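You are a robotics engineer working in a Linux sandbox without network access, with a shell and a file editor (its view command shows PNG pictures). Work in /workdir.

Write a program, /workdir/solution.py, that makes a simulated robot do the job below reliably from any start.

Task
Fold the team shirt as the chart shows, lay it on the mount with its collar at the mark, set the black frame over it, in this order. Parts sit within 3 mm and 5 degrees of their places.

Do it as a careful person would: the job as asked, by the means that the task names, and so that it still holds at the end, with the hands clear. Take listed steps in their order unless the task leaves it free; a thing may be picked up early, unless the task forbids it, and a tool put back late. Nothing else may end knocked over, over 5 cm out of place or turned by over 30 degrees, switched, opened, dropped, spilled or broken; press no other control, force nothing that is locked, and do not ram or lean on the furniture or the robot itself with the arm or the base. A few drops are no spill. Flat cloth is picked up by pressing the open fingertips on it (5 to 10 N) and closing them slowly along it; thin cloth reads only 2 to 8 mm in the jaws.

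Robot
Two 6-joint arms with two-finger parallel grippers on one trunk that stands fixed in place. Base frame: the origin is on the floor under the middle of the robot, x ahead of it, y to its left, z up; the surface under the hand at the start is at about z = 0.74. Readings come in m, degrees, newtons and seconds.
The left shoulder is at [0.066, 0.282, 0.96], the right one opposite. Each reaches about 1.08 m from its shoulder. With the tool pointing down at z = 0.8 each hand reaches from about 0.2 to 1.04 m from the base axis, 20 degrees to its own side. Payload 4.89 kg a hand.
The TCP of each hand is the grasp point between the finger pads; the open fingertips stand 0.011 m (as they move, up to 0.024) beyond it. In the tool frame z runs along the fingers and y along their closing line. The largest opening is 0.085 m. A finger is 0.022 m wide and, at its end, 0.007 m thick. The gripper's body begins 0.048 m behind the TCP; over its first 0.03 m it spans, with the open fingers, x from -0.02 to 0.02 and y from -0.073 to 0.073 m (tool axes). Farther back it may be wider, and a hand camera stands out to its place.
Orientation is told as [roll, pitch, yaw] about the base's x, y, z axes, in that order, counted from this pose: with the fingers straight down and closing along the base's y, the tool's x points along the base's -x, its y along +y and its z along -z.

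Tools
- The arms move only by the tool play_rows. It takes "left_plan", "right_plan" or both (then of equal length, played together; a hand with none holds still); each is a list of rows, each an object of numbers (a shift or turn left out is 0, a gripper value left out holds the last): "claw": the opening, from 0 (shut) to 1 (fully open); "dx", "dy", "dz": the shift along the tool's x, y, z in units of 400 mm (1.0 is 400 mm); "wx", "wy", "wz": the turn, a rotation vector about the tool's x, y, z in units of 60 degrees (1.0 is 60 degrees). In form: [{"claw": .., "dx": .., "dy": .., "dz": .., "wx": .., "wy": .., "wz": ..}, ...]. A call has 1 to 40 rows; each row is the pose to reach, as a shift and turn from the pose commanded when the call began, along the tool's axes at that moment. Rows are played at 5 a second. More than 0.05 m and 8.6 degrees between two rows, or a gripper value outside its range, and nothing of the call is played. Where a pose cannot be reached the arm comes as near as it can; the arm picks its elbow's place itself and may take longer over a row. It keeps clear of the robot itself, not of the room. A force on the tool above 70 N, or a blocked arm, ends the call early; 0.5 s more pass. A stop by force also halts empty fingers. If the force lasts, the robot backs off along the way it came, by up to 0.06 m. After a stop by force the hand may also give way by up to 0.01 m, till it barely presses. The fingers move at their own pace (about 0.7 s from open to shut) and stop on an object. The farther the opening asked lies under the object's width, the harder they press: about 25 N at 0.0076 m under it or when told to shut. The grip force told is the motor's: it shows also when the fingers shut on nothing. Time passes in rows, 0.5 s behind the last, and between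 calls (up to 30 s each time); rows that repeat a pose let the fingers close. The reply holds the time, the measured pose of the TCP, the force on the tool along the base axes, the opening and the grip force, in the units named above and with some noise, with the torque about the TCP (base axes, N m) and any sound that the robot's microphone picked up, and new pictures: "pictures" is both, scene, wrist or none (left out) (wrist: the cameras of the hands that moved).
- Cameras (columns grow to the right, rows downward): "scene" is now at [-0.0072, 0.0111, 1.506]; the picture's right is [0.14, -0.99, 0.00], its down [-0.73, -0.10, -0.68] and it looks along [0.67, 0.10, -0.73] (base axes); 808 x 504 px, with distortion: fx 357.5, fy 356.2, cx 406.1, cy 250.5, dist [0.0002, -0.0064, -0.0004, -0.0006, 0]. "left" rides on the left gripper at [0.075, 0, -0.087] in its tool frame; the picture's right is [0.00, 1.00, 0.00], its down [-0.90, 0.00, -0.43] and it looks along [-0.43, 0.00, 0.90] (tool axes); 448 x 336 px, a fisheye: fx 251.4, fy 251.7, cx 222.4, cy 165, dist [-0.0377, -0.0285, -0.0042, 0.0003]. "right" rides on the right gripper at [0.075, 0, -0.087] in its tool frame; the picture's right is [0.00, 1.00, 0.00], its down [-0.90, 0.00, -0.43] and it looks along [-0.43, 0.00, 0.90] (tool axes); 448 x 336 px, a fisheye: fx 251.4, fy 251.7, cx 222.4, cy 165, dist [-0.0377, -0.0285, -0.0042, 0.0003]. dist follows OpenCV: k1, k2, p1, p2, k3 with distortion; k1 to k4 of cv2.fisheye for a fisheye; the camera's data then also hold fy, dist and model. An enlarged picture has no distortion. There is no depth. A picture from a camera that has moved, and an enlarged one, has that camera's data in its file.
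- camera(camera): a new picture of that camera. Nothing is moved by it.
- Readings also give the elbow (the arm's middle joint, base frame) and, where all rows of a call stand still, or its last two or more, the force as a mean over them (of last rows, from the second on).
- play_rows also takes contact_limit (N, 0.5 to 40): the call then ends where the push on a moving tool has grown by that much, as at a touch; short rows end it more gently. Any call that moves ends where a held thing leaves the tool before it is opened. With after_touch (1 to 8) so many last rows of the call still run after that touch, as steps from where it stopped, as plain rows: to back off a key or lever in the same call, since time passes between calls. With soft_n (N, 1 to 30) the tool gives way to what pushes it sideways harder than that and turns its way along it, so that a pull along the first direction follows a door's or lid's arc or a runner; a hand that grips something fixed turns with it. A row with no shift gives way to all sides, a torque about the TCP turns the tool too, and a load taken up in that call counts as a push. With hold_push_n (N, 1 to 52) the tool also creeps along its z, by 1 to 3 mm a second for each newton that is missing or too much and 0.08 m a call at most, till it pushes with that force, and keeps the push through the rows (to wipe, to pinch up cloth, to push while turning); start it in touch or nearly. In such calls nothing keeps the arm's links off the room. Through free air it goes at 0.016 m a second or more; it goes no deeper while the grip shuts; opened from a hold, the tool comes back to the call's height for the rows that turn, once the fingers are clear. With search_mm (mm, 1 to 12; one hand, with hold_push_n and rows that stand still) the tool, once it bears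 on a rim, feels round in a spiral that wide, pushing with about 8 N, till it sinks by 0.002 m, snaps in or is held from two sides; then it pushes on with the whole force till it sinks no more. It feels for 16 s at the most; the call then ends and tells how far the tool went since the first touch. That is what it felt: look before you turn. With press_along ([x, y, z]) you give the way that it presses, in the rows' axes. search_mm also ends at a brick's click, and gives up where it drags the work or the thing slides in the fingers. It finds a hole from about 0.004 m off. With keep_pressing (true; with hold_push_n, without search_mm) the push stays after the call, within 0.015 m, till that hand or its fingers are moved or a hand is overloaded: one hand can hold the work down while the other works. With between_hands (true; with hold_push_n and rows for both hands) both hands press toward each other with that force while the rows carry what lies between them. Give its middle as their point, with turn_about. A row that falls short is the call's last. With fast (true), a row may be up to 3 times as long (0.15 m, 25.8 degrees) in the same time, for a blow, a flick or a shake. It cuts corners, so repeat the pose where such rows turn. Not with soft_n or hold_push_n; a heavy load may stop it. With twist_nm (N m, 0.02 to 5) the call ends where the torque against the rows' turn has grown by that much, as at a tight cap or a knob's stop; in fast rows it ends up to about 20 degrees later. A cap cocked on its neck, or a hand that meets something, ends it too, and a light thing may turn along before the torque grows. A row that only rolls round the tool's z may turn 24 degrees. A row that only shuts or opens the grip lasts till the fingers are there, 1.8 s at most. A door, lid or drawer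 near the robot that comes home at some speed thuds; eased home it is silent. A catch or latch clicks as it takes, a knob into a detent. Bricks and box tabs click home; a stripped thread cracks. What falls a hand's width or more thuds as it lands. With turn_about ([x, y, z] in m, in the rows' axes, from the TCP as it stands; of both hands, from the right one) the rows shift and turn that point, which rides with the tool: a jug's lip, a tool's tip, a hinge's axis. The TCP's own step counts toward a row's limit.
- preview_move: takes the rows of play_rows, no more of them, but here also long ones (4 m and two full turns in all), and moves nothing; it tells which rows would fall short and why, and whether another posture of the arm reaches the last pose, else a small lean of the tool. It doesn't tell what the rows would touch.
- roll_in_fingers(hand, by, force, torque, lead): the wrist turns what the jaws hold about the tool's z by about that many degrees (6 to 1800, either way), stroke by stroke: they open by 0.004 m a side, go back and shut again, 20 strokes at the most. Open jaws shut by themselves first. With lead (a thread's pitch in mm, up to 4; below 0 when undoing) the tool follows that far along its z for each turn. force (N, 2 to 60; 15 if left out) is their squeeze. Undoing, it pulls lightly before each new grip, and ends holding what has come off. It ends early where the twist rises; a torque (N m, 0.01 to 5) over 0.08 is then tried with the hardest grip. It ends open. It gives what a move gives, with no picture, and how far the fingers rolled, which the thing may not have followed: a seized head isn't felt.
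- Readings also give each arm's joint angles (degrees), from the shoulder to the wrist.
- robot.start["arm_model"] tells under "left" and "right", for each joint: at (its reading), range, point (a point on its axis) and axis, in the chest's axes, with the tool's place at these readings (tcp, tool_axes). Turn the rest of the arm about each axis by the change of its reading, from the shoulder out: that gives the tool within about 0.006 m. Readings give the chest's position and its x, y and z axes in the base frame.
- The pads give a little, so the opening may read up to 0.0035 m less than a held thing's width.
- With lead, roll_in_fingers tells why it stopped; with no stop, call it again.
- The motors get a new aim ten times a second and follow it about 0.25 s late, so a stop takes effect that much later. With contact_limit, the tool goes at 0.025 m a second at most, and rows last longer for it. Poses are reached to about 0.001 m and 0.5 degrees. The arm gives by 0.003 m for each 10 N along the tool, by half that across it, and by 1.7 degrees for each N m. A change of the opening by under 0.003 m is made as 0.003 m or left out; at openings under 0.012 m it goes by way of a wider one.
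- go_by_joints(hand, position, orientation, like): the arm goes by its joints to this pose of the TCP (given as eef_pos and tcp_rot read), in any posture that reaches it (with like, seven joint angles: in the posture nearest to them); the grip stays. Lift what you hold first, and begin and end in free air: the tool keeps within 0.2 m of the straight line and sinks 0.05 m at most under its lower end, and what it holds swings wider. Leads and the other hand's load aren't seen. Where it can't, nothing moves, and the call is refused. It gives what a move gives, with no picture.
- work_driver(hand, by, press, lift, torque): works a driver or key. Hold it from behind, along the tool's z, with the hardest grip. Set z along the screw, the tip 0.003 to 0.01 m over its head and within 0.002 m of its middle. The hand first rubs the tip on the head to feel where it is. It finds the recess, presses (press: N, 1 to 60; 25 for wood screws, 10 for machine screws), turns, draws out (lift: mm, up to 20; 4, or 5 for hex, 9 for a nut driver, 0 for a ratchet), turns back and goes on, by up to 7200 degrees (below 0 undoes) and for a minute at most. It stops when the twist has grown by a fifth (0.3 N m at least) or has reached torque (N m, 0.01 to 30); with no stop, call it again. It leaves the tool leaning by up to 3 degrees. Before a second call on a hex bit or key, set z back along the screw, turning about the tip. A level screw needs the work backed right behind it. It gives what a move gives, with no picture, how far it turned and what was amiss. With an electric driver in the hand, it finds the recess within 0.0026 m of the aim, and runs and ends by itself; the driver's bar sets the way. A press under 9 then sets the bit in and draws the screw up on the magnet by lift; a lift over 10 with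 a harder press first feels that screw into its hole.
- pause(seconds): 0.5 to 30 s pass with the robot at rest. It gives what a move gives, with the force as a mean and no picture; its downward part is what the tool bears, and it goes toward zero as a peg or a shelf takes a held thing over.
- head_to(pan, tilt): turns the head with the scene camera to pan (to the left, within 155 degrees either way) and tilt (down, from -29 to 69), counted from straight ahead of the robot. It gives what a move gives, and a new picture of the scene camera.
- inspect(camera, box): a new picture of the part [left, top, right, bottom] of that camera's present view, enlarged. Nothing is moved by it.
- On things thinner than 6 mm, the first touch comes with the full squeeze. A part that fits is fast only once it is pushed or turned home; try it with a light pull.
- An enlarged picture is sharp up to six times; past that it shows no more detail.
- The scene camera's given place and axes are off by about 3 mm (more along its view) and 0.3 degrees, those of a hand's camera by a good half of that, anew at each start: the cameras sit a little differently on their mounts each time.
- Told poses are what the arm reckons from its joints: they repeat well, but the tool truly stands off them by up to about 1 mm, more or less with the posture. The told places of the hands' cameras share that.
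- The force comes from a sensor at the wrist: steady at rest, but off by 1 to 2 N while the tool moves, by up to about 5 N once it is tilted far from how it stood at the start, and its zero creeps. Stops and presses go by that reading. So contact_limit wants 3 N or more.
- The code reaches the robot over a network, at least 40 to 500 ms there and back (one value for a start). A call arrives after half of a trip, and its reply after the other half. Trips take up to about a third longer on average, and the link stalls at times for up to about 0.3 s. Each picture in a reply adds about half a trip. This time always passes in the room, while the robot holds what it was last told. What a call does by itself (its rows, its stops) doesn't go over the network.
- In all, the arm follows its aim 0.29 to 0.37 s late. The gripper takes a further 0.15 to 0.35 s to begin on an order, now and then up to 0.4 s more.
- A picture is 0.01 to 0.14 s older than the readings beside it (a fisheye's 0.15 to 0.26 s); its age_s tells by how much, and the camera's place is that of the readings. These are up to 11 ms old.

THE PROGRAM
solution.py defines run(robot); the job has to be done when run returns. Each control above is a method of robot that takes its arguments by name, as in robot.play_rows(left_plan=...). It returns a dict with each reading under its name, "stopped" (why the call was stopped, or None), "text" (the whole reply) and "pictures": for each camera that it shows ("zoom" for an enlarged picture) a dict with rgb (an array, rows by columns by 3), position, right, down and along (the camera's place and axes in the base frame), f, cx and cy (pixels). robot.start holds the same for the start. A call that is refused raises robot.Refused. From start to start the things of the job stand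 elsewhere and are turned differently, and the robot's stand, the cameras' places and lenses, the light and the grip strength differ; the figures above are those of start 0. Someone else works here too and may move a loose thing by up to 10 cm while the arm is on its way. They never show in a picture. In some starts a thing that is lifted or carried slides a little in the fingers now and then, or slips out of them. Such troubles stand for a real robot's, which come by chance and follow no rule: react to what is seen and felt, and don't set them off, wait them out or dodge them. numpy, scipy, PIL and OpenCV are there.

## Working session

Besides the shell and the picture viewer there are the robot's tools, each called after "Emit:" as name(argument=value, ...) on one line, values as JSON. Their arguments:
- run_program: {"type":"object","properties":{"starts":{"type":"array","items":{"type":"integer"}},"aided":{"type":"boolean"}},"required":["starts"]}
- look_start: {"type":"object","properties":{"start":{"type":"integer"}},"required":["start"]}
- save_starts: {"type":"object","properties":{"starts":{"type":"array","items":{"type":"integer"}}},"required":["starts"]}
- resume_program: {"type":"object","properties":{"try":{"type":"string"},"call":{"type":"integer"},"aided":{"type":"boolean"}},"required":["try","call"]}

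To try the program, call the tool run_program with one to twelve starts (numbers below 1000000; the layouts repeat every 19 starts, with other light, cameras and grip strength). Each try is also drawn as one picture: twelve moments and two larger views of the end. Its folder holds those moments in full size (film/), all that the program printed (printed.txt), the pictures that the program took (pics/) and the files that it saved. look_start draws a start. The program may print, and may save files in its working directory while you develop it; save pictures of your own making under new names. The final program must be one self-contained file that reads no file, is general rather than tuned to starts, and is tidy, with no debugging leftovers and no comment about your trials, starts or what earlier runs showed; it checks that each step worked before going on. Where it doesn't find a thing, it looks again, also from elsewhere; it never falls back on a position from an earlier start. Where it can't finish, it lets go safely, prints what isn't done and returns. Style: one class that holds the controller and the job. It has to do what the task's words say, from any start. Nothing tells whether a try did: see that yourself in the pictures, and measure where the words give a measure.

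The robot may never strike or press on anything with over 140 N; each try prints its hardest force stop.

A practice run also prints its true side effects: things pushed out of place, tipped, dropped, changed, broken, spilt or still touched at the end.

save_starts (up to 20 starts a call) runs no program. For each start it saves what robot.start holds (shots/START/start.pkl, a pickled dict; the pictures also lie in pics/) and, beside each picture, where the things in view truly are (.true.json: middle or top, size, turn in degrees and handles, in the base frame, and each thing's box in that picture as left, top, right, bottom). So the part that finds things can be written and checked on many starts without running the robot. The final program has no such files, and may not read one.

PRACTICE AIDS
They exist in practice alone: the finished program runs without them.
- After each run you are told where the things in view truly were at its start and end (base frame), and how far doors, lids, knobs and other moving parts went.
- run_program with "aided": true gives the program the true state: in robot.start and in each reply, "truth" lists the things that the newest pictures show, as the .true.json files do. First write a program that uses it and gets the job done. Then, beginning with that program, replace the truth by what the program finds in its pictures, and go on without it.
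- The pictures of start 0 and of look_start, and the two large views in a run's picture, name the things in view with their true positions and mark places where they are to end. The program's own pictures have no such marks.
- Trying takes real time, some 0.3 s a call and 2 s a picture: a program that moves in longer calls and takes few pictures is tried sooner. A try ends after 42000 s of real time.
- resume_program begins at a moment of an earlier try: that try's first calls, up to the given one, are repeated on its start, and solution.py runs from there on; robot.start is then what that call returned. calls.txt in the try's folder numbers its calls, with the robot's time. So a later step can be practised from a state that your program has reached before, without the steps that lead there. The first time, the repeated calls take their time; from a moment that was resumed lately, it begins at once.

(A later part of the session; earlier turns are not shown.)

```bash
cd /workdir && sed -n 1,520p core.py
```

```text
"""Frames a team shirt: folds it by the chart, lays it on the mount, sets the box frame over it."""

from collections import namedtuple
from itertools import product

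import cv2
import numpy as np
from scipy.ndimage import map_coordinates
from scipy.spatial import cKDTree
from scipy.spatial.transform import Rotation

HANDS = ("left", "right")
SIDE = {"left": 1, "right": -1}
UP = np.array([0.0, 0.0, 1.0])
TOOL_DOWN = np.diag([-1.0, 1.0, -1.0])
JAW = 0.085  # largest opening
TIP = 0.024  # shut fingertips beyond the TCP
HALF_FINGER = 0.011
FULL_STRETCH = 0.808  # the most that is asked of upper arm and forearm together
PITCHES = range(-32, 53, 4)  # a negative one lowers the hand's camera
FINGER_ROW = 196  # a hand camera's picture is free of the fingers above this row
PINCH_OPENING = 0.028
PINCH_INSET = 0.011  # from the cloth's edge to the middle of the jaws
BEND = 0.005  # cloth that a crease takes up
HEM_CREASE = 0.212  # from the hem; the pinch itself draws some more cloth over the crease
HEM_MARGIN = 0.015  # from the strip's side to the middle of the jaws
FOLD_GRIP = 0.066  # from the middle of the fold to each hand

# The fold's way over the mount: how far past its middle, how high over it, and how far the fingers point ahead.
LAY = [(0.16, 0.27, 65), (0.16, 0.27, 65), (0.16, 0.215, 65), (0.10, 0.17, 58), (0.0, 0.10, 45),
       (-0.06, 0.05, 25), (-0.09, 0.011, 12)]

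# The creases of the sides give way toward both ends when the shirt is turned over. So they are laid
# with a taper: degrees toward the shoulder and toward the hem, for the left and the right side.
TAPER = {1: (3.5, 4.0), -1: (7.0, 4.0)}

# Half of the flat shirt's outline: u runs from the hem to the collar, v across.
HALF_SHIRT = [(0.0, 0.1665), (0.264, 0.1675), (0.251, 0.205), (0.341, 0.260), (0.409, 0.146),
              (0.440, 0.066), (0.451, 0.055), (0.442, 0.042), (0.436, 0.015)]
SHIRT = np.array(HALF_SHIRT + [(u, -v) for u, v in reversed(HALF_SHIRT)])
HALF_BODY = 0.1665
NECK = 0.436
FOLDED = (0.22, 0.18)  # length and width by the chart

# A box: its size, the heights of its foot and top over the bench, the colour channel that shows
# it best, and whether it is brighter (1) or darker (-1) than what lies round it.
Box = namedtuple("Box", "name length width foot top channel shade")
BOARD = Box("mount", 0.264, 0.224, 0.008, 0.016, 2, 1)
FRAME = Box("frame", 0.292, 0.252, 0.0, 0.08, 0, -1)
WALL = 0.0125
RIMS = {BOARD: Box("mount's base", FRAME.length, FRAME.width, 0.0, BOARD.foot, 2, -1),
        FRAME: Box("frame's opening", FRAME.length - 2 * WALL, FRAME.width - 2 * WALL, FRAME.top, FRAME.top, 0, -1)}
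GRIP_HEIGHT = 0.067  # of the fingertips on the frame's wall, just over its glass
CARRY_LIFT = 0.072

# A spot on the cloth's edge, the heading off the cloth there, and its place on that edge (see edge_spot).
Edge = namedtuple("Edge", "spot outward corner")


# ---------------------------------------------------------------- plane geometry
# A place is (x, y, heading in degrees) in the base frame.

def way(degrees):
    return np.array([np.cos(np.radians(degrees)), np.sin(np.radians(degrees)), 0.0])


def heading(vector):
    return np.degrees(np.arctan2(vector[1], vector[0]))


def wrap(degrees, period=360.0):
    return (degrees + period / 2) % period - period / 2


def to_base(place, points):
    axes = np.array([way(place[2])[:2], way(place[2] + 90)[:2]])
    return np.asarray(place[:2]) + np.asarray(points, float) @ axes


def to_local(place, points):
    axes = np.array([way(place[2])[:2], way(place[2] + 90)[:2]])
    return (np.asarray(points, float)[..., :2] - np.asarray(place[:2])) @ axes.T


def along_outline(corners, step=0.002):
    """Evenly spaced points on a closed polygon, and the normal at each."""
    points, normals = [], []
    for a, b in zip(corners, np.roll(corners, -1, 0)):
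        length = np.linalg.norm(b - a)
        count = max(1, int(length / step))
        points.append(a + (b - a) * np.arange(count)[:, None] / count)
        normals.append(np.tile([-(b - a)[1] / length, (b - a)[0] / length], (count, 1)))
    return np.vstack(points), np.vstack(normals)


def fit_outline(corners, points, place, keep=None):
    """Moves a polygon onto seen edge points. Gives its place and the share of it that was matched."""
    model, normals = along_outline(corners)
    if keep is not None:
        model, normals = model[keep(model)], normals[keep(model)]
    place = np.array(place, float)
    tree = cKDTree(points)
    for scale in np.geomspace(0.04, 0.003, 25):
        distance, nearest = tree.query(to_base(place, model))
        miss = np.sum((to_local(place, points[nearest]) - model) * normals, 1)
        weight = 1 / (1 + (distance / scale) ** 2)
        rows = np.c_[normals, normals[:, 1] * model[:, 0] - normals[:, 0] * model[:, 1]]
        step = np.linalg.lstsq(rows * weight[:, None], miss * weight, rcond=None)[0]
        place = np.r_[to_base(place, step[:2]), place[2] + np.degrees(step[2])]
    return place, np.mean(distance < 0.006)


def corners_of(box):
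    return np.array([(1, 1), (1, -1), (-1, -1), (-1, 1)]) * (box.length / 2, box.width / 2)


def fit_box(outline, near_heading):
    """The place, length and width of the box round an outline that heads as the outline's two sides do."""
    turn = min(near_heading + np.arange(-30, 31), key=lambda turn: np.ptp(to_local((0, 0, turn), outline), axis=0).prod())
    local = to_local((0, 0, turn), outline)
    u, v = (local - (local.min(0) + local.max(0)) / 2).T
    sides = [(np.abs(u) < 0.65 * u.max()) & (side * v > 0) for side in (1, -1)]
    turn += np.degrees(np.mean([np.polyfit(u[side], v[side], 1)[0] for side in sides]))
    local = to_local((0, 0, turn), outline)
    return np.r_[to_base((0, 0, turn), (local.min(0) + local.max(0)) / 2), turn], np.ptp(local, axis=0)


def fit_line(x, y, tolerance):
    """Slope and offset of the line that most of the points lie on, and their share."""
    best = np.ones(len(x), bool)
    most = 0
    picks = np.linspace(0, len(x) - 1, 14).astype(int)
    for i in picks:
        for j in picks[picks > i]:
            if abs(x[j] - x[i]) > 1e-3:
                near = np.abs(y[i] + (y[j] - y[i]) / (x[j] - x[i]) * (x - x[i]) - y) < tolerance
                if near.sum() > most:
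                    best, most = near, near.sum()
    slope, offset = np.polyfit(x[best], y[best], 1)
    return slope, offset, best.mean()


# ---------------------------------------------------------------- pictures

def project(picture, points):
    """Pixel coordinates of points in the base frame."""
    rays = np.asarray(points, float) - picture["position"]
    depth = np.maximum(rays @ picture["along"], 1e-3)
    x, y = rays @ picture["right"] / depth, rays @ picture["down"] / depth
    r2 = x * x + y * y
    if picture.get("model") == "fisheye":
        k, radius = picture["dist"], np.sqrt(r2) + 1e-9
        angle = np.arctan(radius)
        gain = angle * np.polyval([k[3], k[2], k[1], k[0], 1.0], angle ** 2) / radius
        x, y = x * gain, y * gain
    elif "dist" in picture:
        k1, k2, p1, p2, k3 = picture["dist"]
        gain = np.polyval([k3, k2, k1, 1.0], np.minimum(r2, 3.0))
        x, y = (x * gain + 2 * p1 * x * y + p2 * (r2 + 2 * x * x),
                y * gain + 2 * p2 * x * y + p1 * (r2 + 2 * y * y))
    return np.stack([picture["cx"] + picture["f"] * x, picture["cy"] + picture.get("fy", picture["f"]) * y], -1)


def top_view(picture, place, u_range, v_range, z, step=0.001):
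    """The picture redrawn on a level plane (rows along u, columns along v), and each cell's (u, v)."""
    cells = np.stack(np.meshgrid(np.arange(*u_range, step), np.arange(*v_range, step), indexing="ij"), -1)
    pixels = project(picture, np.dstack([to_base(place, cells), np.full(cells.shape[:2], z)])).astype(np.float32)
    return cv2.remap(picture["rgb"], pixels[..., 0], pixels[..., 1], cv2.INTER_LINEAR), cells


def is_red(rgb):
    """Where a picture shows the shirt's colour at half its strength or more, however pale the light makes it."""
    r, g, b = np.moveaxis(cv2.GaussianBlur(rgb, (3, 3), 0).astype(np.float32), -1, 0)
    redness = np.where((r > 45) & (g - b < 0.24 * (r - b)), (r - g) / np.maximum(r, 1), 0)
    return redness > 0.55 * np.median(np.r_[redness[redness > 0.3], 0.6])


def largest_blob(mask):
    """The largest patch of a mask with its holes filled, and the cells on its edge."""
    mask = cv2.morphologyEx(mask.astype(np.uint8), cv2.MORPH_OPEN, np.ones((3, 3), np.uint8))
    contours = cv2.findContours(mask, cv2.RETR_EXTERNAL, cv2.CHAIN_APPROX_NONE)[0]
    filled = np.zeros_like(mask)
    if not contours:
        return filled > 0, np.zeros((0, 2), int)
    edge = max(contours, key=cv2.contourArea)
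    cv2.drawContours(filled, [edge], -1, 1, cv2.FILLED)
    return filled > 0, edge[:, 0, ::-1]


def cloth_outline(picture, z, step=0.0015):
    """Edge points and area of the red cloth on the bench, in the base frame."""
    view, cells = top_view(picture, (0, 0, 0), (0.3, 1.25), (-0.85, 0.75), z, step)
    blob, edge = largest_blob(is_red(view))
    return cells[edge[:, 0], edge[:, 1]], blob.sum() * step ** 2


def fit_shirt(outline, headings, last=None):
    """The place of the shirt's body, whatever its sleeves do, and the share of it that was matched."""
    def body(points):
        return (points[:, 0] < 0.22) | (np.abs(points[:, 1]) < 0.14)

    guesses = [np.r_[outline.mean(0) - 0.235 * way(turn)[:2], turn] for turn in headings] + [last] * (last is not None)
    return max((fit_outline(SHIRT, outline, guess, body) for guess in guesses), key=lambda fit: fit[1])


def red_share(picture, place, u_range, z):
    """The share of a band along a place's heading that has the shirt's colour."""
    return np.mean(is_red(top_view(picture, place, u_range, (-0.04, 0.04), z)[0]))


def shows_print(picture, place, neck, z):
    """Whether the chest's print shows below the neck, which lies so far ahead of a place."""
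    return red_share(picture, place, (neck - 0.17, neck - 0.07), z) < 0.92


def find_bench_edge(picture, near, z):
    """The bench's front edge before the point near, as a place that heads away from the robot."""
    view, cells = top_view(picture, (near[0], near[1], 0), (-0.45, 0.1), (-0.3, 0.3), z, 0.002)
    view = cv2.GaussianBlur(view, (3, 3), 0).astype(np.float32)
    warmth = (view[..., 0] - view[..., 2]) / (view.max(-1) + 1)
    lit = view.max(-1) > 50
    grey = np.median(warmth[-130:][(lit & ~is_red(view.astype(np.uint8)))[-130:]])
    top = lit & (np.abs(warmth - grey) < 0.12)
    wood = lit & (warmth > grey + 0.15) & (view[..., 1] - view[..., 2] > 0.3 * (view[..., 0] - view[..., 2]))
    runs = np.cumsum(top, 0)[::-1]
    woods = np.cumsum(wood, 0)[::-1]
    score = (runs[:-12] - runs[6:-6]) + (woods[6:-6] - woods[12:])
    rows = len(top) - 7 - np.argmax(score >= np.maximum(score.max(0) - 1, 9), 0)
    seen = score.max(0) >= 9
    if seen.sum() < 40:
        return None
    points = cells[rows[seen], np.nonzero(seen)[0]]
    slope, offset, share = fit_line(points[:, 1], points[:, 0], 0.004)
    return np.array([near[0] + offset, near[1], -np.degrees(np.arctan(slope))]) if share > 0.4 else None


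def shade_at(picture, points, channel):
    """Log brightness at points in the base frame; NaN where the picture doesn't show them."""
    image = np.log(cv2.GaussianBlur(picture["rgb"][..., channel].astype(np.float32), (3, 3), 0) + 10)
    if picture.get("model") == "fisheye":
        image = image[:FINGER_ROW]
    pixels = project(picture, points)
    return map_coordinates(image, [pixels[..., 1], pixels[..., 0]], order=1, cval=np.nan)


def silhouette(picture, box, centres, turn, z, step):
    """Points on a box's outline as a camera sees it, for each of its centres, and the outward normals."""
    points, normals = (to_base((0, 0, turn), part) for part in along_outline(corners_of(box), step))
    normals *= np.sign(np.sum(points * normals, 1))[:, None]
    points = np.asarray(centres)[..., None, :] + points
    far = np.sum((points - picture["position"][:2]) * normals, -1) > 0
    return np.concatenate([points, z + np.where(far, box.top, box.foot)[..., None]], -1), np.c_[normals, 0 * normals[:, 0]]


def search_box(picture, outlines, centres, turns, z, gap):
    """Of all these centres and headings, the place where a box's outlines show best."""
    best = (-np.inf, None)
    for turn in turns:
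        scores = np.zeros(len(centres))
        for box in outlines:
            points, normals = silhouette(picture, box, centres, turn, z, 0.03)
            inside, outside = shade_at(picture, [points - gap * normals, points + gap * normals], box.channel)
            scores += np.nan_to_num(np.clip(box.shade * (inside - outside), -0.1, 0.3)).mean(1)
        best = max(best, (scores.max(), np.r_[centres[scores.argmax()], turn]), key=lambda found: found[0])
    return best[1]


def refine_box(picture, box, place, z):
    """Fits a box's outline to the edges near a place. Gives its place and the share that was matched."""
    centres = place[:2] + np.mgrid[-0.03:0.031:0.003, -0.03:0.031:0.003].reshape(2, -1).T
    outlines = [box, RIMS[box]] if picture.get("model") == "fisheye" else [box]
    place = search_box(picture, outlines, centres, place[2] + np.arange(-6, 6.1, 1.5), z, 0.004)
    for reach in (0.007, 0.005):
        points, normals = silhouette(picture, box, place[:2], place[2], z, 0.002)
        offsets = np.arange(-reach, reach, 0.0002)[:, None, None]
        shades = np.exp(shade_at(picture, points + offsets * normals, box.channel))
        falls = np.nan_to_num(box.shade * (shades[:-16] - shades[16:]) / shades.mean(0))
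        edges = (points + offsets[falls.argmax(0) + 8, 0] * normals)[falls.max(0) > 0.04, :2]
        if len(edges) < 50:
            return place, 0.0
        place = fit_outline(corners_of(box), edges, place)[0]
    miss = np.abs((np.abs(to_local(place, edges)) - corners_of(box)[0]).max(1))
    return place, np.sum(miss < 0.003) / max(np.isfinite(shades).all(0).sum(), 0.7 * len(points))


def seen_outline(picture, near, z, radius=0.06):
    """Points on the cloth's edge round a spot, as a hand camera shows them past its fingers."""
    place = (near[0], near[1], 0)
    view, cells = top_view(picture, place, (-radius, radius), (-radius, radius), z)
    points = to_base(place, cells)
    pixels = project(picture, np.dstack([points, np.full(cells.shape[:2], z)]))
    clear = np.all((pixels > 4) & (pixels < (picture["rgb"].shape[1] - 4, FINGER_ROW)), -1)
    clear = cv2.erode(np.pad(clear[1:-1, 1:-1], 1).astype(np.uint8), np.ones((5, 5), np.uint8)) > 0
    edge = largest_blob(is_red(view))[1]
    edge = edge[clear[edge[:, 0], edge[:, 1]]]
    return points[edge[:, 0], edge[:, 1]]


def merged_outline(pictures, near, z):
    """The cloth's outlines in several pictures from above, laid on their common middle."""
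    outlines = [seen_outline(picture, near, z, 0.3) for picture in pictures]
    if min(map(len, outlines)) < 300:
        raise RuntimeError("the shirt is not under the hand's camera")
    middle = np.mean([outline.mean(0) for outline in outlines], 0)
    return np.vstack([outline - outline.mean(0) + middle for outline in outlines])


def edge_spot(outline, near, outward, corner):
    """The point of an edge to pinch, close to near; outward heads off the cloth.

    corner is None for the edge straight ahead, 0 for its outermost peak, or the signed distance
    to keep from the corner that lies to the left (+) or right (-) of that heading.
    """
    place = (near[0], near[1], outward)
    local = to_local(place, outline)
    local = local[np.hypot(*local.T) < 0.045]
    if len(local) < 12:
        raise RuntimeError("the cloth's edge is not where it was seen")
    ahead, across = local.T
    if corner is None:
        shift = 0.0
    elif corner == 0:
        shift = across[ahead > ahead.max() - 0.004].mean()
    else:
        sign = np.sign(corner)
        shift = sign * (sign * across[ahead > ahead.max() - 0.025]).max() - corner
    band = np.abs(across - shift) < 0.005
    if not band.any() or np.hypot(np.percentile(ahead[band], 80), shift) > 0.038:
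        raise RuntimeError("the cloth's edge is not where it was seen")
    return to_base(place, (np.percentile(ahead[band], 80), shift))


# ---------------------------------------------------------------- arm geometry
# A pose is (x, y, z, roll, pitch, yaw) of the TCP.

def axes_of(pose):
    return Rotation.from_euler("xyz", pose[3:], degrees=True).as_matrix() @ TOOL_DOWN


def pose_at(point, angles, first=None):
    """The pose that puts the lowest edge of the shut fingertips at a point; or the edge that was lowest at first."""
    lean = axes_of(np.r_[point, angles if first is None else first])[2, 0]
    return np.r_[point - axes_of(np.r_[point, angles]) @ (-HALF_FINGER * np.clip(4 * lean, -1, 1), 0, TIP), angles]


def hinged(yaw, tilt, pitch):
    """The angles of a leaning tool that is tilted about the level line across its jaws."""
    return Rotation.from_euler("ZXY", (yaw, tilt, pitch), degrees=True).as_euler("xyz", degrees=True)


def tip_rise(opening):
    """How far the fingertips draw back as the jaws open."""
    return 0.013 * (opening / JAW) ** 2.4


def shifted(pose, shift):
    return pose + np.r_[shift, 0, 0, 0]


def arm_state(hand, pose):
    """The arm at a pose: how far it is stretched, the heading of its plane, and its wrist's roll."""
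    across, _, along = axes_of(pose).T
    wrist = pose[:3] - 0.242 * along - arm_base(hand)
    swing = heading(wrist) + SIDE[hand] * np.degrees(np.arcsin(min(1, 0.134 / np.hypot(*wrist[:2]))))
    link = np.cross(along, way(swing + 90))
    link /= np.linalg.norm(link)
    end = wrist - 0.1 * link
    roll = np.degrees(np.arctan2(np.cross(link, across) @ along, -link @ across))
    return np.hypot(end @ way(swing), end[2]), swing, roll


def arm_base(hand):
    return np.array([0.06, 0.42 * SIDE[hand], 0.96])


def unwound(hand, pose):
    """The pose with its yaw counted so that the wrist gets there within its range."""
    _, swing, roll = arm_state(hand, pose)
    return np.r_[pose[:5], swing + roll + wrap(pose[5] - swing - roll)]


def can_follow(hand, poses):
    """Whether the arm reaches all the poses, one after another, without its wrist running into its stop."""
    last = None
    for pose in poses:
        stretch, _, roll = arm_state(hand, pose)
        if stretch > FULL_STRETCH or abs(roll) > 171 or last is not None and abs(roll - last) > 180:
            return False
        last = roll
    return True


def leaning(hand, points, yaws, least=0):
    """Poses through the points at these yaws that lean about the jaws' closing line as the reach asks,
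    and by least at least. None if nothing reaches."""
    for skew in (0, -8, 8):
        turns = np.broadcast_to(yaws, len(points)) + skew
        first, last = ([p for p in PITCHES if p <= -least and can_follow(hand, [pose_at(points[i], (0, p, turns[i]))])]
                       for i in (0, -1))
        for ends in sorted(product(first, last), key=sum, reverse=True):
            angles = np.c_[0 * turns, np.linspace(*ends, len(points)), turns]
            poses = [pose_at(point, now, angles[0]) for point, now in zip(points, angles)]
            if can_follow(hand, poses):
                return poses
    return None


def holding(hand, points, yaws):
    """Poses through the points at these yaws, all with the same lean, the least that reaches; or None."""
    for pitch, half_turn in product(sorted(PITCHES, key=abs)[:-3], (0, 180)):
        poses = [pose_at(point, (0, pitch, yaw + half_turn)) for point, yaw in zip(points, yaws)]
        if can_follow(hand, poses):
            return poses
    return None


def within_reach(hand, pose):
    """The pose, drawn back toward the shoulder as far as the arm needs."""
    while arm_state(hand, pose)[0] > FULL_STRETCH:
        pose = shifted(pose, -0.005 * way(heading(pose[:3] - arm_base(hand))))
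    return pose


def arch(start, end, height, count):
    """Points along a flat arch from start to end."""
    angles = np.linspace(0, np.pi, count)[:, None]
    return start + (end - start) * (1 - np.cos(angles)) / 2 + UP * height * np.sin(angles)


class ShirtFramer:
    """The controller of both arms, and the job."""

    def __init__(self, robot):
        self.robot = robot
        self.now = dict(robot.start)
        self.table = 0.74
        self.scene = None
        self.above = []
        self.bench = None
        self.shirt = None
        self.mount = None
        self.mount_home = None

    # ------------------------------------------------------------ moving

    def call(self, control, **arguments):
        reply = getattr(self.robot, control)(**arguments)
        self.now.update(reply)
        return reply

    def pose(self, hand):
        return unwound(hand, np.r_[self.now[hand + "_eef_pos"], self.now[hand + "_tcp_rot"]])

    def width(self, hand):
        return self.now[hand + "_gripper_width"]

    def row(self, hand, pose, opening):
        here = self.pose(hand)
        back = axes_of(here).T
        turn = Rotation.from_matrix(back @ axes_of(pose)).as_rotvec(degrees=True)
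        row = dict(zip(("dx", "dy", "dz", "wx", "wy", "wz"), np.r_[back @ (pose - here)[:3] / 0.4, turn / 60].tolist()))
        return row if opening is None else dict(row, claw=float(opening / JAW))

    def move(self, paths, opening=None, step=0.045, pictures="none", **options):
        """Takes hands through their lists of poses, in step. Tells whether they got to the end."""
        corners = np.array([[self.pose(hand)] + [unwound(hand, pose) for pose in path] for hand, path in paths.items()])
        poses = []
        for start, end in zip(corners.swapaxes(0, 1)[:-1], corners.swapaxes(0, 1)[1:]):
            count = np.ceil(max(np.linalg.norm((end - start)[:, :3], axis=1).max() / step,
                                np.linalg.norm((end - start)[:, 3:], axis=1).max() / 7.0, 1))
            poses += [start + (end - start) * (i + 1) / count for i in range(int(count))]
        for first in range(0, len(poses), 40):
            part = poses[first:first + 40]
            plans = {hand + "_plan": [self.row(hand, pose[i], opening) for pose in part] for i, hand in enumerate(paths)}
            reply = self.call("play_rows", **plans, **options, pictures=pictures if first + 40 >= len(poses) else "none")
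            if reply["stopped"] or any(np.linalg.norm((self.pose(hand) - part[-1][i])[:3]) > 0.008
                                       for i, hand in enumerate(paths)):
                return False
        return True

    def travel(self, goals, opening=None, **options):
        """Goes up clear of the things on the bench, across, and down to the goals."""
        paths = {}
        for hand, goal in goals.items():
            here = self.pose(hand)
            clear = self.table + (0.15 if np.linalg.norm((goal - here)[:2]) > 0.03 else 0.0)
            paths[hand] = [within_reach(hand, shifted(pose, UP * max(0, clear - pose[2]))) for pose in (here, goal)] + [goal]
        if not self.move(paths, opening, **options):
            raise RuntimeError("an arm did not get to its place")

    def grip(self, hands, openings, **options):
        plans = {hand + "_plan": [{"claw": float(opening / JAW)} for opening in openings] for hand in hands}
        return self.call("play_rows", **plans, **options)

    def park(self, yaws):
        """Takes hands out of the head camera's view of the bench."""
        self.travel({hand: np.array([0.4, 0.56 * SIDE[hand], self.table + 0.32, 0, 0, yaw]) for hand, yaw in yaws.items()})

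    def point(self, place, u, v, height=0.0):
        return np.r_[to_base(place, (u, v)), self.table + height]

    # ------------------------------------------------------------ looking

    def views(self):
        """Pictures of the bench from the head, each from another side, with both arms out of the way."""
        self.park(dict.fromkeys(HANDS, 0))
        for pan in (0, 20, -20):
            self.scene = self.call("head_to", pan=pan, tilt=45)["pictures"]["scene"]
            yield self.scene

    def zoom(self, points):
        pixels = project(self.scene, points)
        low = np.maximum(pixels.min(0), 0)
        high = np.minimum(pixels.max(0), np.array(self.scene["rgb"].shape[1::-1]) - 1)
        return self.call("inspect", camera="scene", box=[int(x) for x in np.r_[low, high]])["pictures"]["zoom"]

    def look_at_cloth(self, height=0.003):
        """The outline of the shirt, seen from the head."""
        for picture in self.views():
            outline, area = cloth_outline(picture, self.table + height)
```

```bash
cd /workdir && sed -n 520,1020p core.py
```

```text
            outline, area = cloth_outline(picture, self.table + height)
            if area > 0.02:
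                low, high = outline.min(0) - 0.05, outline.max(0) + 0.05
                picture = self.zoom([(x, y, self.table) for x in (low[0], high[0]) for y in (low[1], high[1])])
                return cloth_outline(picture, self.table + height)[0]
        raise RuntimeError("the shirt is not to be seen")

    def look_for(self, box):
        """The place of the mount or the frame, seen from the head. It heads along its length."""
        centres = to_base(self.bench, np.mgrid[0.05:0.5:0.012, -0.7:0.75:0.012].reshape(2, -1).T)
        turns = self.bench[2] + (np.arange(-90, 90, 5) if box is FRAME else np.arange(-40, 41, 5))
        for picture in self.views():
            place = search_box(picture, [box], centres, turns, self.table, 0.008)
            place, share = refine_box(picture, box, place, self.table)
            if share > 0.4:
                return place
        raise RuntimeError(f"the {box.name} is not to be seen")

    def overhead(self, spot, height):
        """Two pictures from above a spot, from opposite sides so that the camera's own errors cancel."""
        hand, other = HANDS if spot[1] > 0.2 else HANDS[::-1]
        self.park({other: 0})
        self.above = []
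        for yaw in sorted((-90, 90), key=lambda yaw: abs(yaw - self.pose(hand)[5])):
            self.travel({hand: within_reach(hand, np.r_[spot[:2], self.table + height + 0.28, 0, 0, yaw])}, JAW)
            self.above.append(self.grip([hand], [JAW], pictures="wrist")["pictures"][hand])
        return self.above

    def locate(self, box, last=None):
        """A box's exact place. The search begins where it last lay, if that is known."""
        for guess in (last, None):
            guess = self.look_for(box) if guess is None else guess
            places, shares = zip(*(refine_box(picture, box, guess, self.table) for picture in self.overhead(guess, box.top)))
            if min(shares) > 0.55 and np.linalg.norm((places[0] - places[1])[:2]) < 0.02:
                return np.mean(places, 0)
        raise RuntimeError(f"the {box.name} is not where the head sees it")

    def survey(self, height):
        """The exact outline of the partly or wholly folded shirt."""
        middle = self.look_at_cloth(height).mean(0)
        return merged_outline(self.overhead(middle, height), middle, self.table + height)

    # ------------------------------------------------------------ handling cloth

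    def pinch(self, edges, poses, height=0.002, opening=PINCH_OPENING, inset=PINCH_INSET):
        """Pinches the cloth at its edges, near the poses planned for that.

        Gives how far each edge truly lay from its spot, or nothing if a hand got no hold.
        """
        yaws = {hand: pose[5] for hand, pose in poses.items()}
        self.park(yaws)
        try:
            self.travel({hand: within_reach(hand, pose_at(np.r_[edge.spot, self.table + 0.055], poses[hand][3:]))
                         for hand, edge in edges.items()}, opening)
            pictures = self.grip(edges, [opening], pictures="wrist")["pictures"]
            shifts, paths = {}, {}
            for hand, edge in edges.items():
                spot = edge_spot(seen_outline(pictures[hand], edge.spot, self.table + height), *edge)
                shifts[hand] = np.r_[spot - edge.spot, 0]
                middle = np.r_[spot, self.table + height] - inset * way(edge.outward)
                paths[hand] = [pose_at(middle + UP * lift, poses[hand][3:]) for lift in (0.03, 0.006)]
            if self.move(paths):
                self.press_and_shut(list(edges), opening)
                if self.holds(edges):
                    return shifts
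            self.let_go(edges)
        except RuntimeError as trouble:
            print(f"No hold on the cloth: {trouble}.")
        self.park(yaws)
        return {}

    def press_and_shut(self, hands, opening):
        """Presses the open fingertips down and shuts them; together, if the hands lean alike."""
        down = {hand: axes_of(self.pose(hand)).T @ -UP for hand in hands}
        alike = np.linalg.norm(down[hands[0]] - down[hands[-1]]) < 0.16
        for group in [hands] if alike else [[hand] for hand in hands]:
            self.grip(group, [opening] * 5 + [0], hold_push_n=7, press_along=np.mean([down[hand] for hand in group], 0).tolist())

    def holds(self, hands):
        return all(0.0008 < self.width(hand) < 0.02 for hand in hands)

    def let_go(self, hands, sweep=0 * UP, opening=PINCH_OPENING):
        """Opens the fingers, and strokes the pinched ends flat on the way out."""
        self.grip(hands, [opening])
        self.move({hand: [within_reach(hand, shifted(self.pose(hand), sweep + lift * UP)) for lift in (0, 0.04)]
                   for hand in hands}, step=0.02)

    def set_down(self):
        """Lowers whatever the hands still hold onto the bench, and lets go of it."""
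        hands = [hand for hand in HANDS if self.holds([hand])]
        if not hands:
            return
        poses = {hand: self.pose(hand) for hand in hands}
        if min(to_local(self.bench, pose)[0] for pose in poses.values()) < -0.02:
            self.move({hand: [within_reach(hand, shifted(pose, 0.4 * way(self.bench[2])))] for hand, pose in poses.items()})
        drop = min(self.pose(hand)[2] for hand in hands) - self.table - TIP - 0.01
        self.move({hand: [shifted(self.pose(hand), -max(drop, 0) * UP)] for hand in hands}, contact_limit=6)
        self.let_go(hands, opening=0.045)

    def fold_course(self, hand, edge, crease, heights, camera, count=9, lean=0):
        """The poses that carry an edge over a crease, a place that heads toward it; None if out of reach.

        heights are those of the edge, the arch and the landing. The hand's camera goes toward camera.
        """
        u, v = to_local(crease, edge.spot - PINCH_INSET * way(edge.outward)[:2])
        points = arch(self.point(crease, u, v, heights[0]), self.point(crease, BEND - u, v, heights[2]), heights[1], count)
        turns = -2 * wrap(edge.outward - crease[2]) * np.linspace(0, 1, count)
        return leaning(hand, points, camera + 180 + wrap(edge.outward + 90 - camera, 180) + turns, lean)

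    def take(self, edges, courses, **options):
        """Pinches edges at the start of their courses. Gives the courses moved to where the edges lay."""
        shifts = self.pinch(edges, {hand: courses[hand][0] for hand in edges}, **options)
        return {hand: [within_reach(hand, shifted(pose, shift)) for pose in courses[hand][1:]] for hand, shift in shifts.items()}

    def carry(self, paths, **options):
        if not (paths and self.move(paths, 0.0, **options) and self.holds(paths)):
            raise RuntimeError("the hands have no hold")

    def slide(self, spots, place, goal, height):
        """Presses open fingertips on spots (u, v, turn) of the cloth, and draws it from its place to a goal."""
        paths = {hand: holding(hand, [self.point(at, u, v, height - tip_rise(0.08)) for at in (place, goal)],
                               [at[2] + turn for at in (place, goal)]) for hand, (u, v, turn) in spots.items()}
        if not all(paths.values()):
            raise RuntimeError("the cloth lies out of reach")
        self.travel({hand: shifted(path[0], 0.02 * UP) for hand, path in paths.items()}, 0.08)
        for hand, path in paths.items():
            self.move({hand: [shifted(path[0], -0.012 * UP)]}, step=0.01, contact_limit=3)
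        self.move({hand: [self.pose(hand), self.pose(hand) + path[1] - path[0]] for hand, path in paths.items()},
                  step=0.012, hold_push_n=4)
        self.move({hand: [within_reach(hand, shifted(self.pose(hand), 0.06 * UP))] for hand in spots})

    # ------------------------------------------------------------ handling the mount and the frame

    def push_mount(self, goal):
        """Pushes the mount to a place on its left, with both open fingertips against its base."""
        u, v = to_local(self.mount, goal)
        touch = -np.array([u / v, 1]) * (FRAME.width / 2 + HALF_FINGER)
        course = [(self.mount, 0.01, 0.03), (self.mount, 0.01, 0.0025), (goal, 0, 0.0025), (goal, 0.01, 0.03)]
        poses = [pose_at(self.point(at, touch[0], touch[1] - gap, height - tip_rise(0.08)), (0, 0, at[2] + 90))
                 for at, gap, height in course]
        self.travel({"right": poses[0]}, 0.08)
        if self.move({"right": poses[1:2]}, step=0.01, contact_limit=5) and self.move({"right": poses[2:]}, step=0.015):
            self.mount = goal

    def clasp(self, poses):
        """Shuts hands on the frame's walls at these poses, or higher where the frame stands higher."""
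        self.travel({hand: within_reach(hand, shifted(pose, 0.045 * UP)) for hand, pose in poses.items()}, 0.045)
        for hand, pose in poses.items():
            if not self.move({hand: [pose]}, step=0.015, contact_limit=5):
                self.move({hand: [shifted(self.pose(hand), 0.004 * UP)]})
        self.grip(poses, [0.0, 0.0])
        if any(abs(self.width(hand) - WALL) > 0.005 for hand in poses):
            self.unclasp(poses)
            raise RuntimeError("the hands missed the frame's walls")

    def unclasp(self, hands):
        self.grip(hands, [0.045, 0.045])
        self.move({hand: [within_reach(hand, shifted(self.pose(hand), 0.05 * UP))] for hand in hands})

    def drag_frame(self, hand, frame, shifts, rest=0.0):
        """Draws the frame along by the wall that lies ahead, so that it doesn't turn."""
        half = corners_of(FRAME)[0] - WALL / 2
        ahead = to_local((0, 0, frame[2]), shifts[0]) / half
        wall = np.argmax(np.abs(ahead))
        spot = np.clip(ahead / abs(ahead[wall]), -0.7, 0.7)
        spot[wall] = np.sign(ahead[wall])
        points = [self.point(frame, *spot * half, GRIP_HEIGHT + rest) + np.r_[shift, 0] for shift in [(0, 0), *shifts]]
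        poses = holding(hand, points, [wrap(frame[2] + 90 * (1 - wall), 180)] * len(points))
        if poses is None:
            raise RuntimeError("the frame stands out of reach")
        self.clasp({hand: poses[0]})
        self.move({hand: poses[1:]}, step=0.02)
        self.unclasp([hand])

    def frame_courses(self, stations):
        """The poses of both hands on opposite walls of the frame as it passes the stations
        (x, y, heading, lift), with the grips that need the least lean. None if out of reach."""
        end, flank = corners_of(FRAME)[0] - WALL / 2
        choices = []
        for u, v, turn in ((-end, 0.06, 90), (-end, 0.085, 90), (-0.105, flank, 0), (-0.05, flank, 0)):
            courses = {hand: holding(hand, [self.point(at, side * u, side * v, GRIP_HEIGHT + at[3]) for at in stations],
                                     [at[2] + turn for at in stations]) for hand, side in SIDE.items()}
            if all(courses.values()):
                choices.append(courses)
        return min(choices, key=lambda courses: sum(course[0][4] ** 2 for course in courses.values()), default=None)

    def plan_carry(self, frame, goal, rest):
        """Both hands' courses that lift the frame, carry it to a goal and set it down at the height rest."""
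        frame = np.r_[frame[:2], goal[2] - 60 + wrap(frame[2] - goal[2] + 60, 180)]
        return self.frame_courses([np.r_[frame, 0], *np.linspace(np.r_[frame, CARRY_LIFT], np.r_[goal, CARRY_LIFT], 16),
                                   np.r_[goal, rest + 0.025], np.r_[goal, rest]])

    def carry_frame(self, courses):
        """Carries the frame along its courses. If it lands high, it is circled about till it sinks."""
        if courses is None:
            raise RuntimeError("the frame's way is out of reach")
        self.clasp({hand: course[0] for hand, course in courses.items()})
        self.carry({hand: course[1:-1] for hand, course in courses.items()}, step=0.03)
        for radius in (0.003, 0.005, None):
            self.move({hand: [np.r_[self.pose(hand)[:2], course[-1][2] - 0.001, course[-1][3:]]] for hand, course in courses.items()},
                      step=0.002, contact_limit=4)
            high = np.mean([self.pose(hand)[2] - course[-1][2] for hand, course in courses.items()])
            if radius is None or not 0.002 < high < 0.011 or not self.holds(HANDS):
                break
            circle = [radius * way(turn) for turn in range(0, 361, 45)] + [0 * UP]
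            self.move({hand: [shifted(self.pose(hand), shift - 0.001 * UP) for shift in circle] for hand in HANDS}, step=0.002)
        self.unclasp(HANDS)

    def frame_is_down(self, frame):
        """Feels over two opposite corners whether a wall rides on the mount's board."""
        for side in (1, -1):
            corner = side * (corners_of(FRAME)[0] - WALL / 2)
            poses = holding("right", [self.point(frame, *corner, BOARD.foot + FRAME.top + gap) for gap in (0.025, 0.003)], (0, 0))
            self.travel({"right": poses[0]}, 0.0)
            if not self.move({"right": poses[1:] * 2}, step=0.004, contact_limit=3):
                return False
        return True

    # ------------------------------------------------------------ the job
    # Each step looks first. It gives True if it finds its work done; else it acts, and is called again.

    def find_room(self):
        """Sets the bench's origin on its edge, before the free room between the mount and the frame.

        A frame that stands where both arms have to work is drawn a little aside.
        """
        middle = self.look_at_cloth().mean(0)
        edges = (find_bench_edge(picture, middle, self.table) for picture in self.views())
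        self.bench = next((edge for edge in edges if edge is not None), None)
        if self.bench is None:
            raise RuntimeError("the bench's edge is not to be seen")
        right = to_local(self.bench, to_base(self.look_for(BOARD), corners_of(FRAME)))[:, 1].max() + 0.28
        frame = self.look_for(FRAME)
        u, v = to_local(self.bench, to_base(frame, along_outline(corners_of(FRAME))[0])).T
        left = np.min(v - np.interp(u, (0.2, 0.3), (0.31, 0.28)))
        wish = -to_base(self.bench, (0.4, 0))[1]
        if left < wish - 0.15:
            goal = to_base(self.bench, (0.18, to_local(self.bench, frame)[1] + wish - 0.13 - left))
            frame = self.locate(FRAME, frame)
            self.drag_frame("left", frame, [goal - frame[:2]])
            return False
        self.bench[:2] = to_base(self.bench, (0, np.clip(wish, right, max(left, right))))
        return True

    def find_shirt(self, turns):
        """Finds the spread shirt, its collar turned about so from the bench's heading. Gives its outline."""
        outline = self.look_at_cloth()
        self.shirt, share = fit_shirt(outline, self.bench[2] + np.array(turns), self.shirt)
        if share < 0.2:
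            raise RuntimeError("the shirt lies crumpled")
        return outline

    def turn_face_down(self):
        """Lifts the shirt by its hem and draws it back over the bench's edge, collar last."""
        self.find_shirt((0, 180))
        if not shows_print(self.scene, self.shirt, NECK, self.table):
            return True
        edges = {hand: Edge(to_base(self.shirt, (0, side * (HALF_BODY - 0.013))), self.shirt[2] + 180, -side * 0.013)
                 for hand, side in SIDE.items()}
        shifts = self.pinch(edges, {hand: np.r_[0, 0, 0, 0, 0, self.shirt[2] - side * 90] for hand, side in SIDE.items()})
        if not shifts:
            raise RuntimeError("the hands got no hold on the hem")
        half = np.linalg.norm((self.pose("left") - self.pose("right"))[:2]) / 2 + 0.002
        end = 0.425 - np.clip(self.bench[0] - 0.49, 0, 0.06)
        course = [(-0.10, 0.42), (-0.08, 0.16), (0.08, 0.06), (0.25, 0.045), (end - 0.015, 0.025), (end, 0.009)]
        paths = {}
        for hand, side in SIDE.items():
            paths[hand] = [shifted(self.pose(hand), 0.04 * UP)]
            for u, height in course:
                point = self.point(self.bench, u, side * half, height) + np.mean(list(shifts.values()), 0)
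                leans = sorted(product(side * np.arange(8 if u > 0.3 else 0, 49, 4), range(-16, 17, 8)), key=np.linalg.norm)
                poses = [pose_at(point, (*lean, self.bench[2] - side * 90)) for lean in leans]
                paths[hand].append(next((pose for pose in poses if can_follow(hand, [pose])), within_reach(hand, poses[-1])))
        self.shirt = None
        self.carry(paths)
        self.let_go(HANDS, 0.02 * way(self.bench[2]))
        return False

    def spread_sleeves(self):
        """Strokes the sleeves outward, and once more from farther in where one stays folded."""
        for groups, start, low in (([HANDS], 0.11, 0.009), ([[hand] for hand in HANDS], 0.045, 0.006)):
            outline = self.find_shirt([180])
            across = to_local(self.shirt, outline)[:, 1]
            stroke = [(0.335, start, 0.04), (0.335, start, low), (0.32, 0.19, 0.01), (0.305, 0.245, 0.026), (0.305, 0.245, 0.11)]
            for hands in groups:
                if all((-SIDE[hand] * across).max() > 0.225 for hand in hands):
                    continue
                paths = {hand: leaning(hand, [self.point(self.shirt, u, -SIDE[hand] * v, height - tip_rise(0.04))
                                              for u, v, height in stroke], self.shirt[2] + SIDE[hand] * 90) for hand in hands}
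                self.travel({hand: path[0] for hand, path in paths.items()}, 0.04)
                self.move({hand: path[1:] for hand, path in paths.items()}, step=0.025)
                self.park(dict.fromkeys(hands, 0))
        return True

    def fold_side(self, side, outline, crease):
        """Folds in what lies beyond a crease. One hand first lifts the sleeve out of the other arm's way to the hem."""
        out, along = (to_local(crease, outline) * (1, -side)).T
        edges = {}
        for part, half, bias, aim in (("sleeve", along < 0, -0.2, (crease[2] + side * 13, 0)),
                                      ("hem", along > 0.1, 1.0, (crease[2], -side * 0.013))):
            if np.any(half & (out > 0.03)):
                edges[part] = Edge(edge_spot(outline, outline[half][np.argmax((out + bias * along)[half])], *aim), *aim)
        if not edges:
            return True
        creases = [crease + (0, 0, side * turn) for turn in np.multiply(TAPER[side], (1, -1))]
        for far, near, lean in ((*HANDS[::side], 0), (*HANDS[::-side], 20)):
            shapes = {"sleeve": (creases[0], (0.002, 0.06, 0.015 if side > 0 else 0.024), self.bench[2] + 180, 13),
                      "hem": (creases[1], (0.002, 0.05, 0.014 if side > 0 else 0.017), self.bench[2] + 180, 8, lean)}
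            hands = {"sleeve": near, "hem": far}
            courses = {hands[part]: self.fold_course(hands[part], edge, *shapes[part]) for part, edge in edges.items()}
            if all(courses.values()):
                break
        else:
            raise RuntimeError("the cloth lies out of reach")
        paths = {}
        if "sleeve" in edges:
            paths = self.take({near: edges["sleeve"]}, courses)
            self.carry({hand: path[:5] for hand, path in paths.items()})
            del paths[near][:5]
        if "hem" in edges:
            paths.update(self.take({far: edges["hem"]}, courses) or self.take({far: edges["hem"]}, courses))
        self.carry(paths)
        self.let_go(paths, -0.02 * way(crease[2]))
        return False

    def fold_left_side(self):
        outline = self.find_shirt([180])
        return self.fold_side(1, outline, np.r_[to_base(self.shirt, (0.22, -FOLDED[1] / 2 - 0.005)), self.shirt[2] - 90])

    def fold_right_side(self):
        """The second crease is laid at the chart's width from the first."""
        outline = self.look_at_cloth()
        if fit_box(outline, self.bench[2])[1][1] < FOLDED[1] + 0.03:
            return True
        shirt, _ = fit_shirt(outline, [self.shirt[2]], self.shirt)
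        u, v = to_local(shirt, outline).T
        first = np.median(v[(np.abs(u - 0.22) < 0.03) & (v < 0)])
        return self.fold_side(-1, outline, np.r_[to_base(shirt, (0.22, first + FOLDED[1])), shirt[2] + 90])

    def plan_hem_fold(self, outline, strip, slants):
        """The hem's corners and the courses that take them to the collar; None if out of reach."""
        local = to_local(strip, outline)
        for slant in slants:
            edges = {}
            for hand, side in SIDE.items():
                aim = (strip[2] + side * slant, side * HEM_MARGIN if slant < 30 else 0)
                edges[hand] = Edge(edge_spot(outline, outline[np.argmax(local[:, 0] + side * local[:, 1])], *aim), *aim)
            crease = np.r_[np.mean([edge.spot for edge in edges.values()], 0) - HEM_CREASE * way(strip[2])[:2], strip[2]]
            courses = {hand: self.fold_course(hand, edges[hand], crease, (0.004, 0.11, 0.022), strip[2] + side * 90)
                       for hand, side in SIDE.items()}
            if all(courses.values()):
                return edges, courses
        return None

    def fold_hem(self):
        """Folds the hem up to the collar. A strip that lies too far aside is first drawn toward the middle."""
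        outline = self.survey(0.008)
        strip, size = fit_box(outline, self.bench[2])
        if size[0] < FOLDED[0] + 0.05:
            return True
        if size[0] < 0.36:
            raise RuntimeError("the hem lies folded half way")
        aside = to_local(self.bench, strip)[1]
        across = np.clip(aside - to_base(strip, (0.22, 0))[1], -0.15, 0.15) - aside
        plan = self.plan_hem_fold(outline, strip, (0, 15) if abs(across) > 0.04 else (0, 15, 30, 45))
        if plan is None:
            far, near = HANDS if across < 0 else HANDS[::-1]
            self.slide({far: (0.15, 0, 0), near: (-0.125, 0, 0)}, strip, np.r_[to_base(strip, (0, across)), strip[2]], 0.01)
        else:
            self.carry(self.take(*plan, height=0.006))
            self.let_go(HANDS, -0.02 * way(strip[2]))
        return False

    def lay_course(self, hand, mount, most_lean):
        """The poses with which a hand lays the shirt on the field; None if out of reach."""
        side, course = SIDE[hand], []
        for u, height, tilt in LAY:
            point = self.point(mount, u, side * (FOLD_GRIP + 0.002), BOARD.top + height)
            poses = (pose_at(point, hinged(mount[2] - side * 90, side * tilt, -lean)) for lean in range(0, most_lean + 1, 4))
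            course.append(next((pose for pose in poses if can_follow(hand, [pose])), None))
        return None if any(pose is None for pose in course) else course

    def place_in_reach(self, room):
        """The nearest place of the mount, within the room on its left, where both hands reach over it with ease."""
        slack = max(to_local(self.bench, self.mount)[0] - FRAME.length / 2 - 0.015, 0)
        places = [np.r_[to_base(self.mount, (-min(0.17 * across, slack), across)), self.mount[2]]
                  for across in np.arange(0, max(room, 0.01), 0.01)]
        for i, place in enumerate(places):
            if self.lay_course("left", place, 24) and self.frame_courses([np.r_[place, CARRY_LIFT]]):
                return places[:i + 3][-1] if i else place
        return places[-1]

    def turn_onto_mount(self):
        """Lifts the folded shirt by its fold and lays it on the field, collar end first, which turns it over."""
        self.mount = self.locate(BOARD, self.mount)
        if red_share(self.above[0], self.mount, (-0.09, 0.09), self.table + BOARD.top) > 0.4:
            return True
        outline = self.survey(0.012)
        packet, size = fit_box(outline, self.bench[2])
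        goal = self.place_in_reach(to_local(self.mount, outline)[:, 1].min() - FRAME.width / 2 - 0.015)
        if np.linalg.norm((goal - self.mount)[:2]) > 0.015:
            self.mount_home = self.mount if self.mount_home is None else self.mount_home
            self.push_mount(goal)
            return False
        courses = {hand: self.lay_course(hand, self.mount, 36) for hand in HANDS}
        if not all(courses.values()):
            raise RuntimeError("there is no room to bring the mount within reach")
        edges = {hand: Edge(edge_spot(outline, to_base(packet, (size[0] / 2, side * FOLD_GRIP)), packet[2], None), packet[2], None)
                 for hand, side in SIDE.items()}
        poses = {hand: np.r_[0, 0, 0, 0, 0, packet[2] - side * 90] for hand, side in SIDE.items()}
        rise = [-back * way(packet[2]) + height * UP for back, height in ((0.01, 0.04), (0.065, 0.15), (0.125, 0.27))]
        self.carry({hand: [shifted(self.pose(hand), shift) for shift in rise] + courses[hand]
                    for hand in self.pinch(edges, poses, 0.008, 0.036, 0.015)}, step=0.035)
        self.let_go(HANDS, -0.025 * way(self.mount[2]), 0.05)
        return False

    def square_on_field(self, tolerance=0.0025):
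        """Measures the folded shirt against the chart, and draws it to the middle of the field."""
        self.mount = self.locate(BOARD, self.mount)
        z = self.table + BOARD.top + 0.012
        packet, size = fit_box(merged_outline(self.above, self.mount, z), self.mount[2])
        if np.abs(size - FOLDED).max() > 0.03 or not shows_print(self.above[0], packet, size[0] / 2, z):
            raise RuntimeError("the shirt does not lie as the chart shows")
        goal = np.r_[to_base(self.mount, (0.002, 0)), self.mount[2]]
        if np.linalg.norm((packet - goal)[:2]) < tolerance and abs(packet[2] - goal[2]) < 800 * tolerance:
            return True
        self.slide({hand: (-0.02, side * FOLD_GRIP, -side * 90) for hand, side in SIDE.items()}, packet, goal, BOARD.top + 0.015)
        return False

    def set_frame(self):
        """Draws the frame up beside the mount, and from there lifts it over the shirt with both hands."""
        frame = self.locate(FRAME)
        apart = np.linalg.norm((frame - self.mount)[:2])
        if apart < 0.01 and self.frame_is_down(frame):
            return True
        across = max(0.02 - to_base(self.bench, (0.19, 0))[1], to_local(self.bench, self.mount)[1] + 0.37)
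        beside = np.r_[to_base(self.bench, (0.19, across)), self.mount[2]]
        if apart < 0.28:
            self.carry_frame(self.plan_carry(frame, beside, 0.0))
        elif np.linalg.norm((beside - frame)[:2]) > 0.06:
            self.drag_frame("left", frame, [(beside - frame)[:2]])
        elif self.square_on_field(0.006):
            self.carry_frame(self.plan_carry(frame, self.mount, BOARD.foot) or self.plan_carry(frame, beside, 0.0))
        return False

    def put_mount_back(self):
        """Draws the framed mount back to where it was found, and eases the frame off the board's edge."""
        if self.mount_home is None:
            return True
        frame = self.locate(FRAME)
        shift = (self.mount_home - frame)[:2]
        distance = np.linalg.norm(shift)
        if distance < 0.008:
            return self.frame_is_down(frame)
        self.drag_frame("right", frame, [shift * (1 + 0.003 / distance)] * 3 + [shift], BOARD.foot)
        return False

    def attempt(self, step, tries):
        """Repeats a step till it finds its work done. Gives what stands in the way, or None."""
        trouble = "it still doesn't look right"
        for _ in range(tries):
            try:
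                if step():
                    return None
            except (RuntimeError, self.robot.Refused) as error:
                trouble = error
                print(f"Trying again: {error}.")
                self.set_down()
        return trouble

    def work(self):
        steps = [("find room to work", self.find_room, 3),
                 ("spread the shirt face down", self.turn_face_down, 5),
                 ("spread its sleeves", self.spread_sleeves, 2),
                 ("fold the left side in", self.fold_left_side, 5),
                 ("fold the right side in", self.fold_right_side, 5),
                 ("fold the hem up", self.fold_hem, 6),
                 ("turn the shirt over onto the mount", self.turn_onto_mount, 6),
                 ("square it on the field", self.square_on_field, 4),
                 ("set the frame over it", self.set_frame, 10),
                 ("leave the mount in its place", self.put_mount_back, 4)]
        for done, (_, step, tries) in enumerate(steps):
            trouble = self.attempt(step, tries)
            if trouble is not None:
                print(f"Stopped because {trouble}. Not done: {'; '.join(name for name, _, _ in steps[done:])}.")
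                break
        self.park(dict.fromkeys(HANDS, 0))


def run(robot):
    ShirtFramer(robot).work()
```

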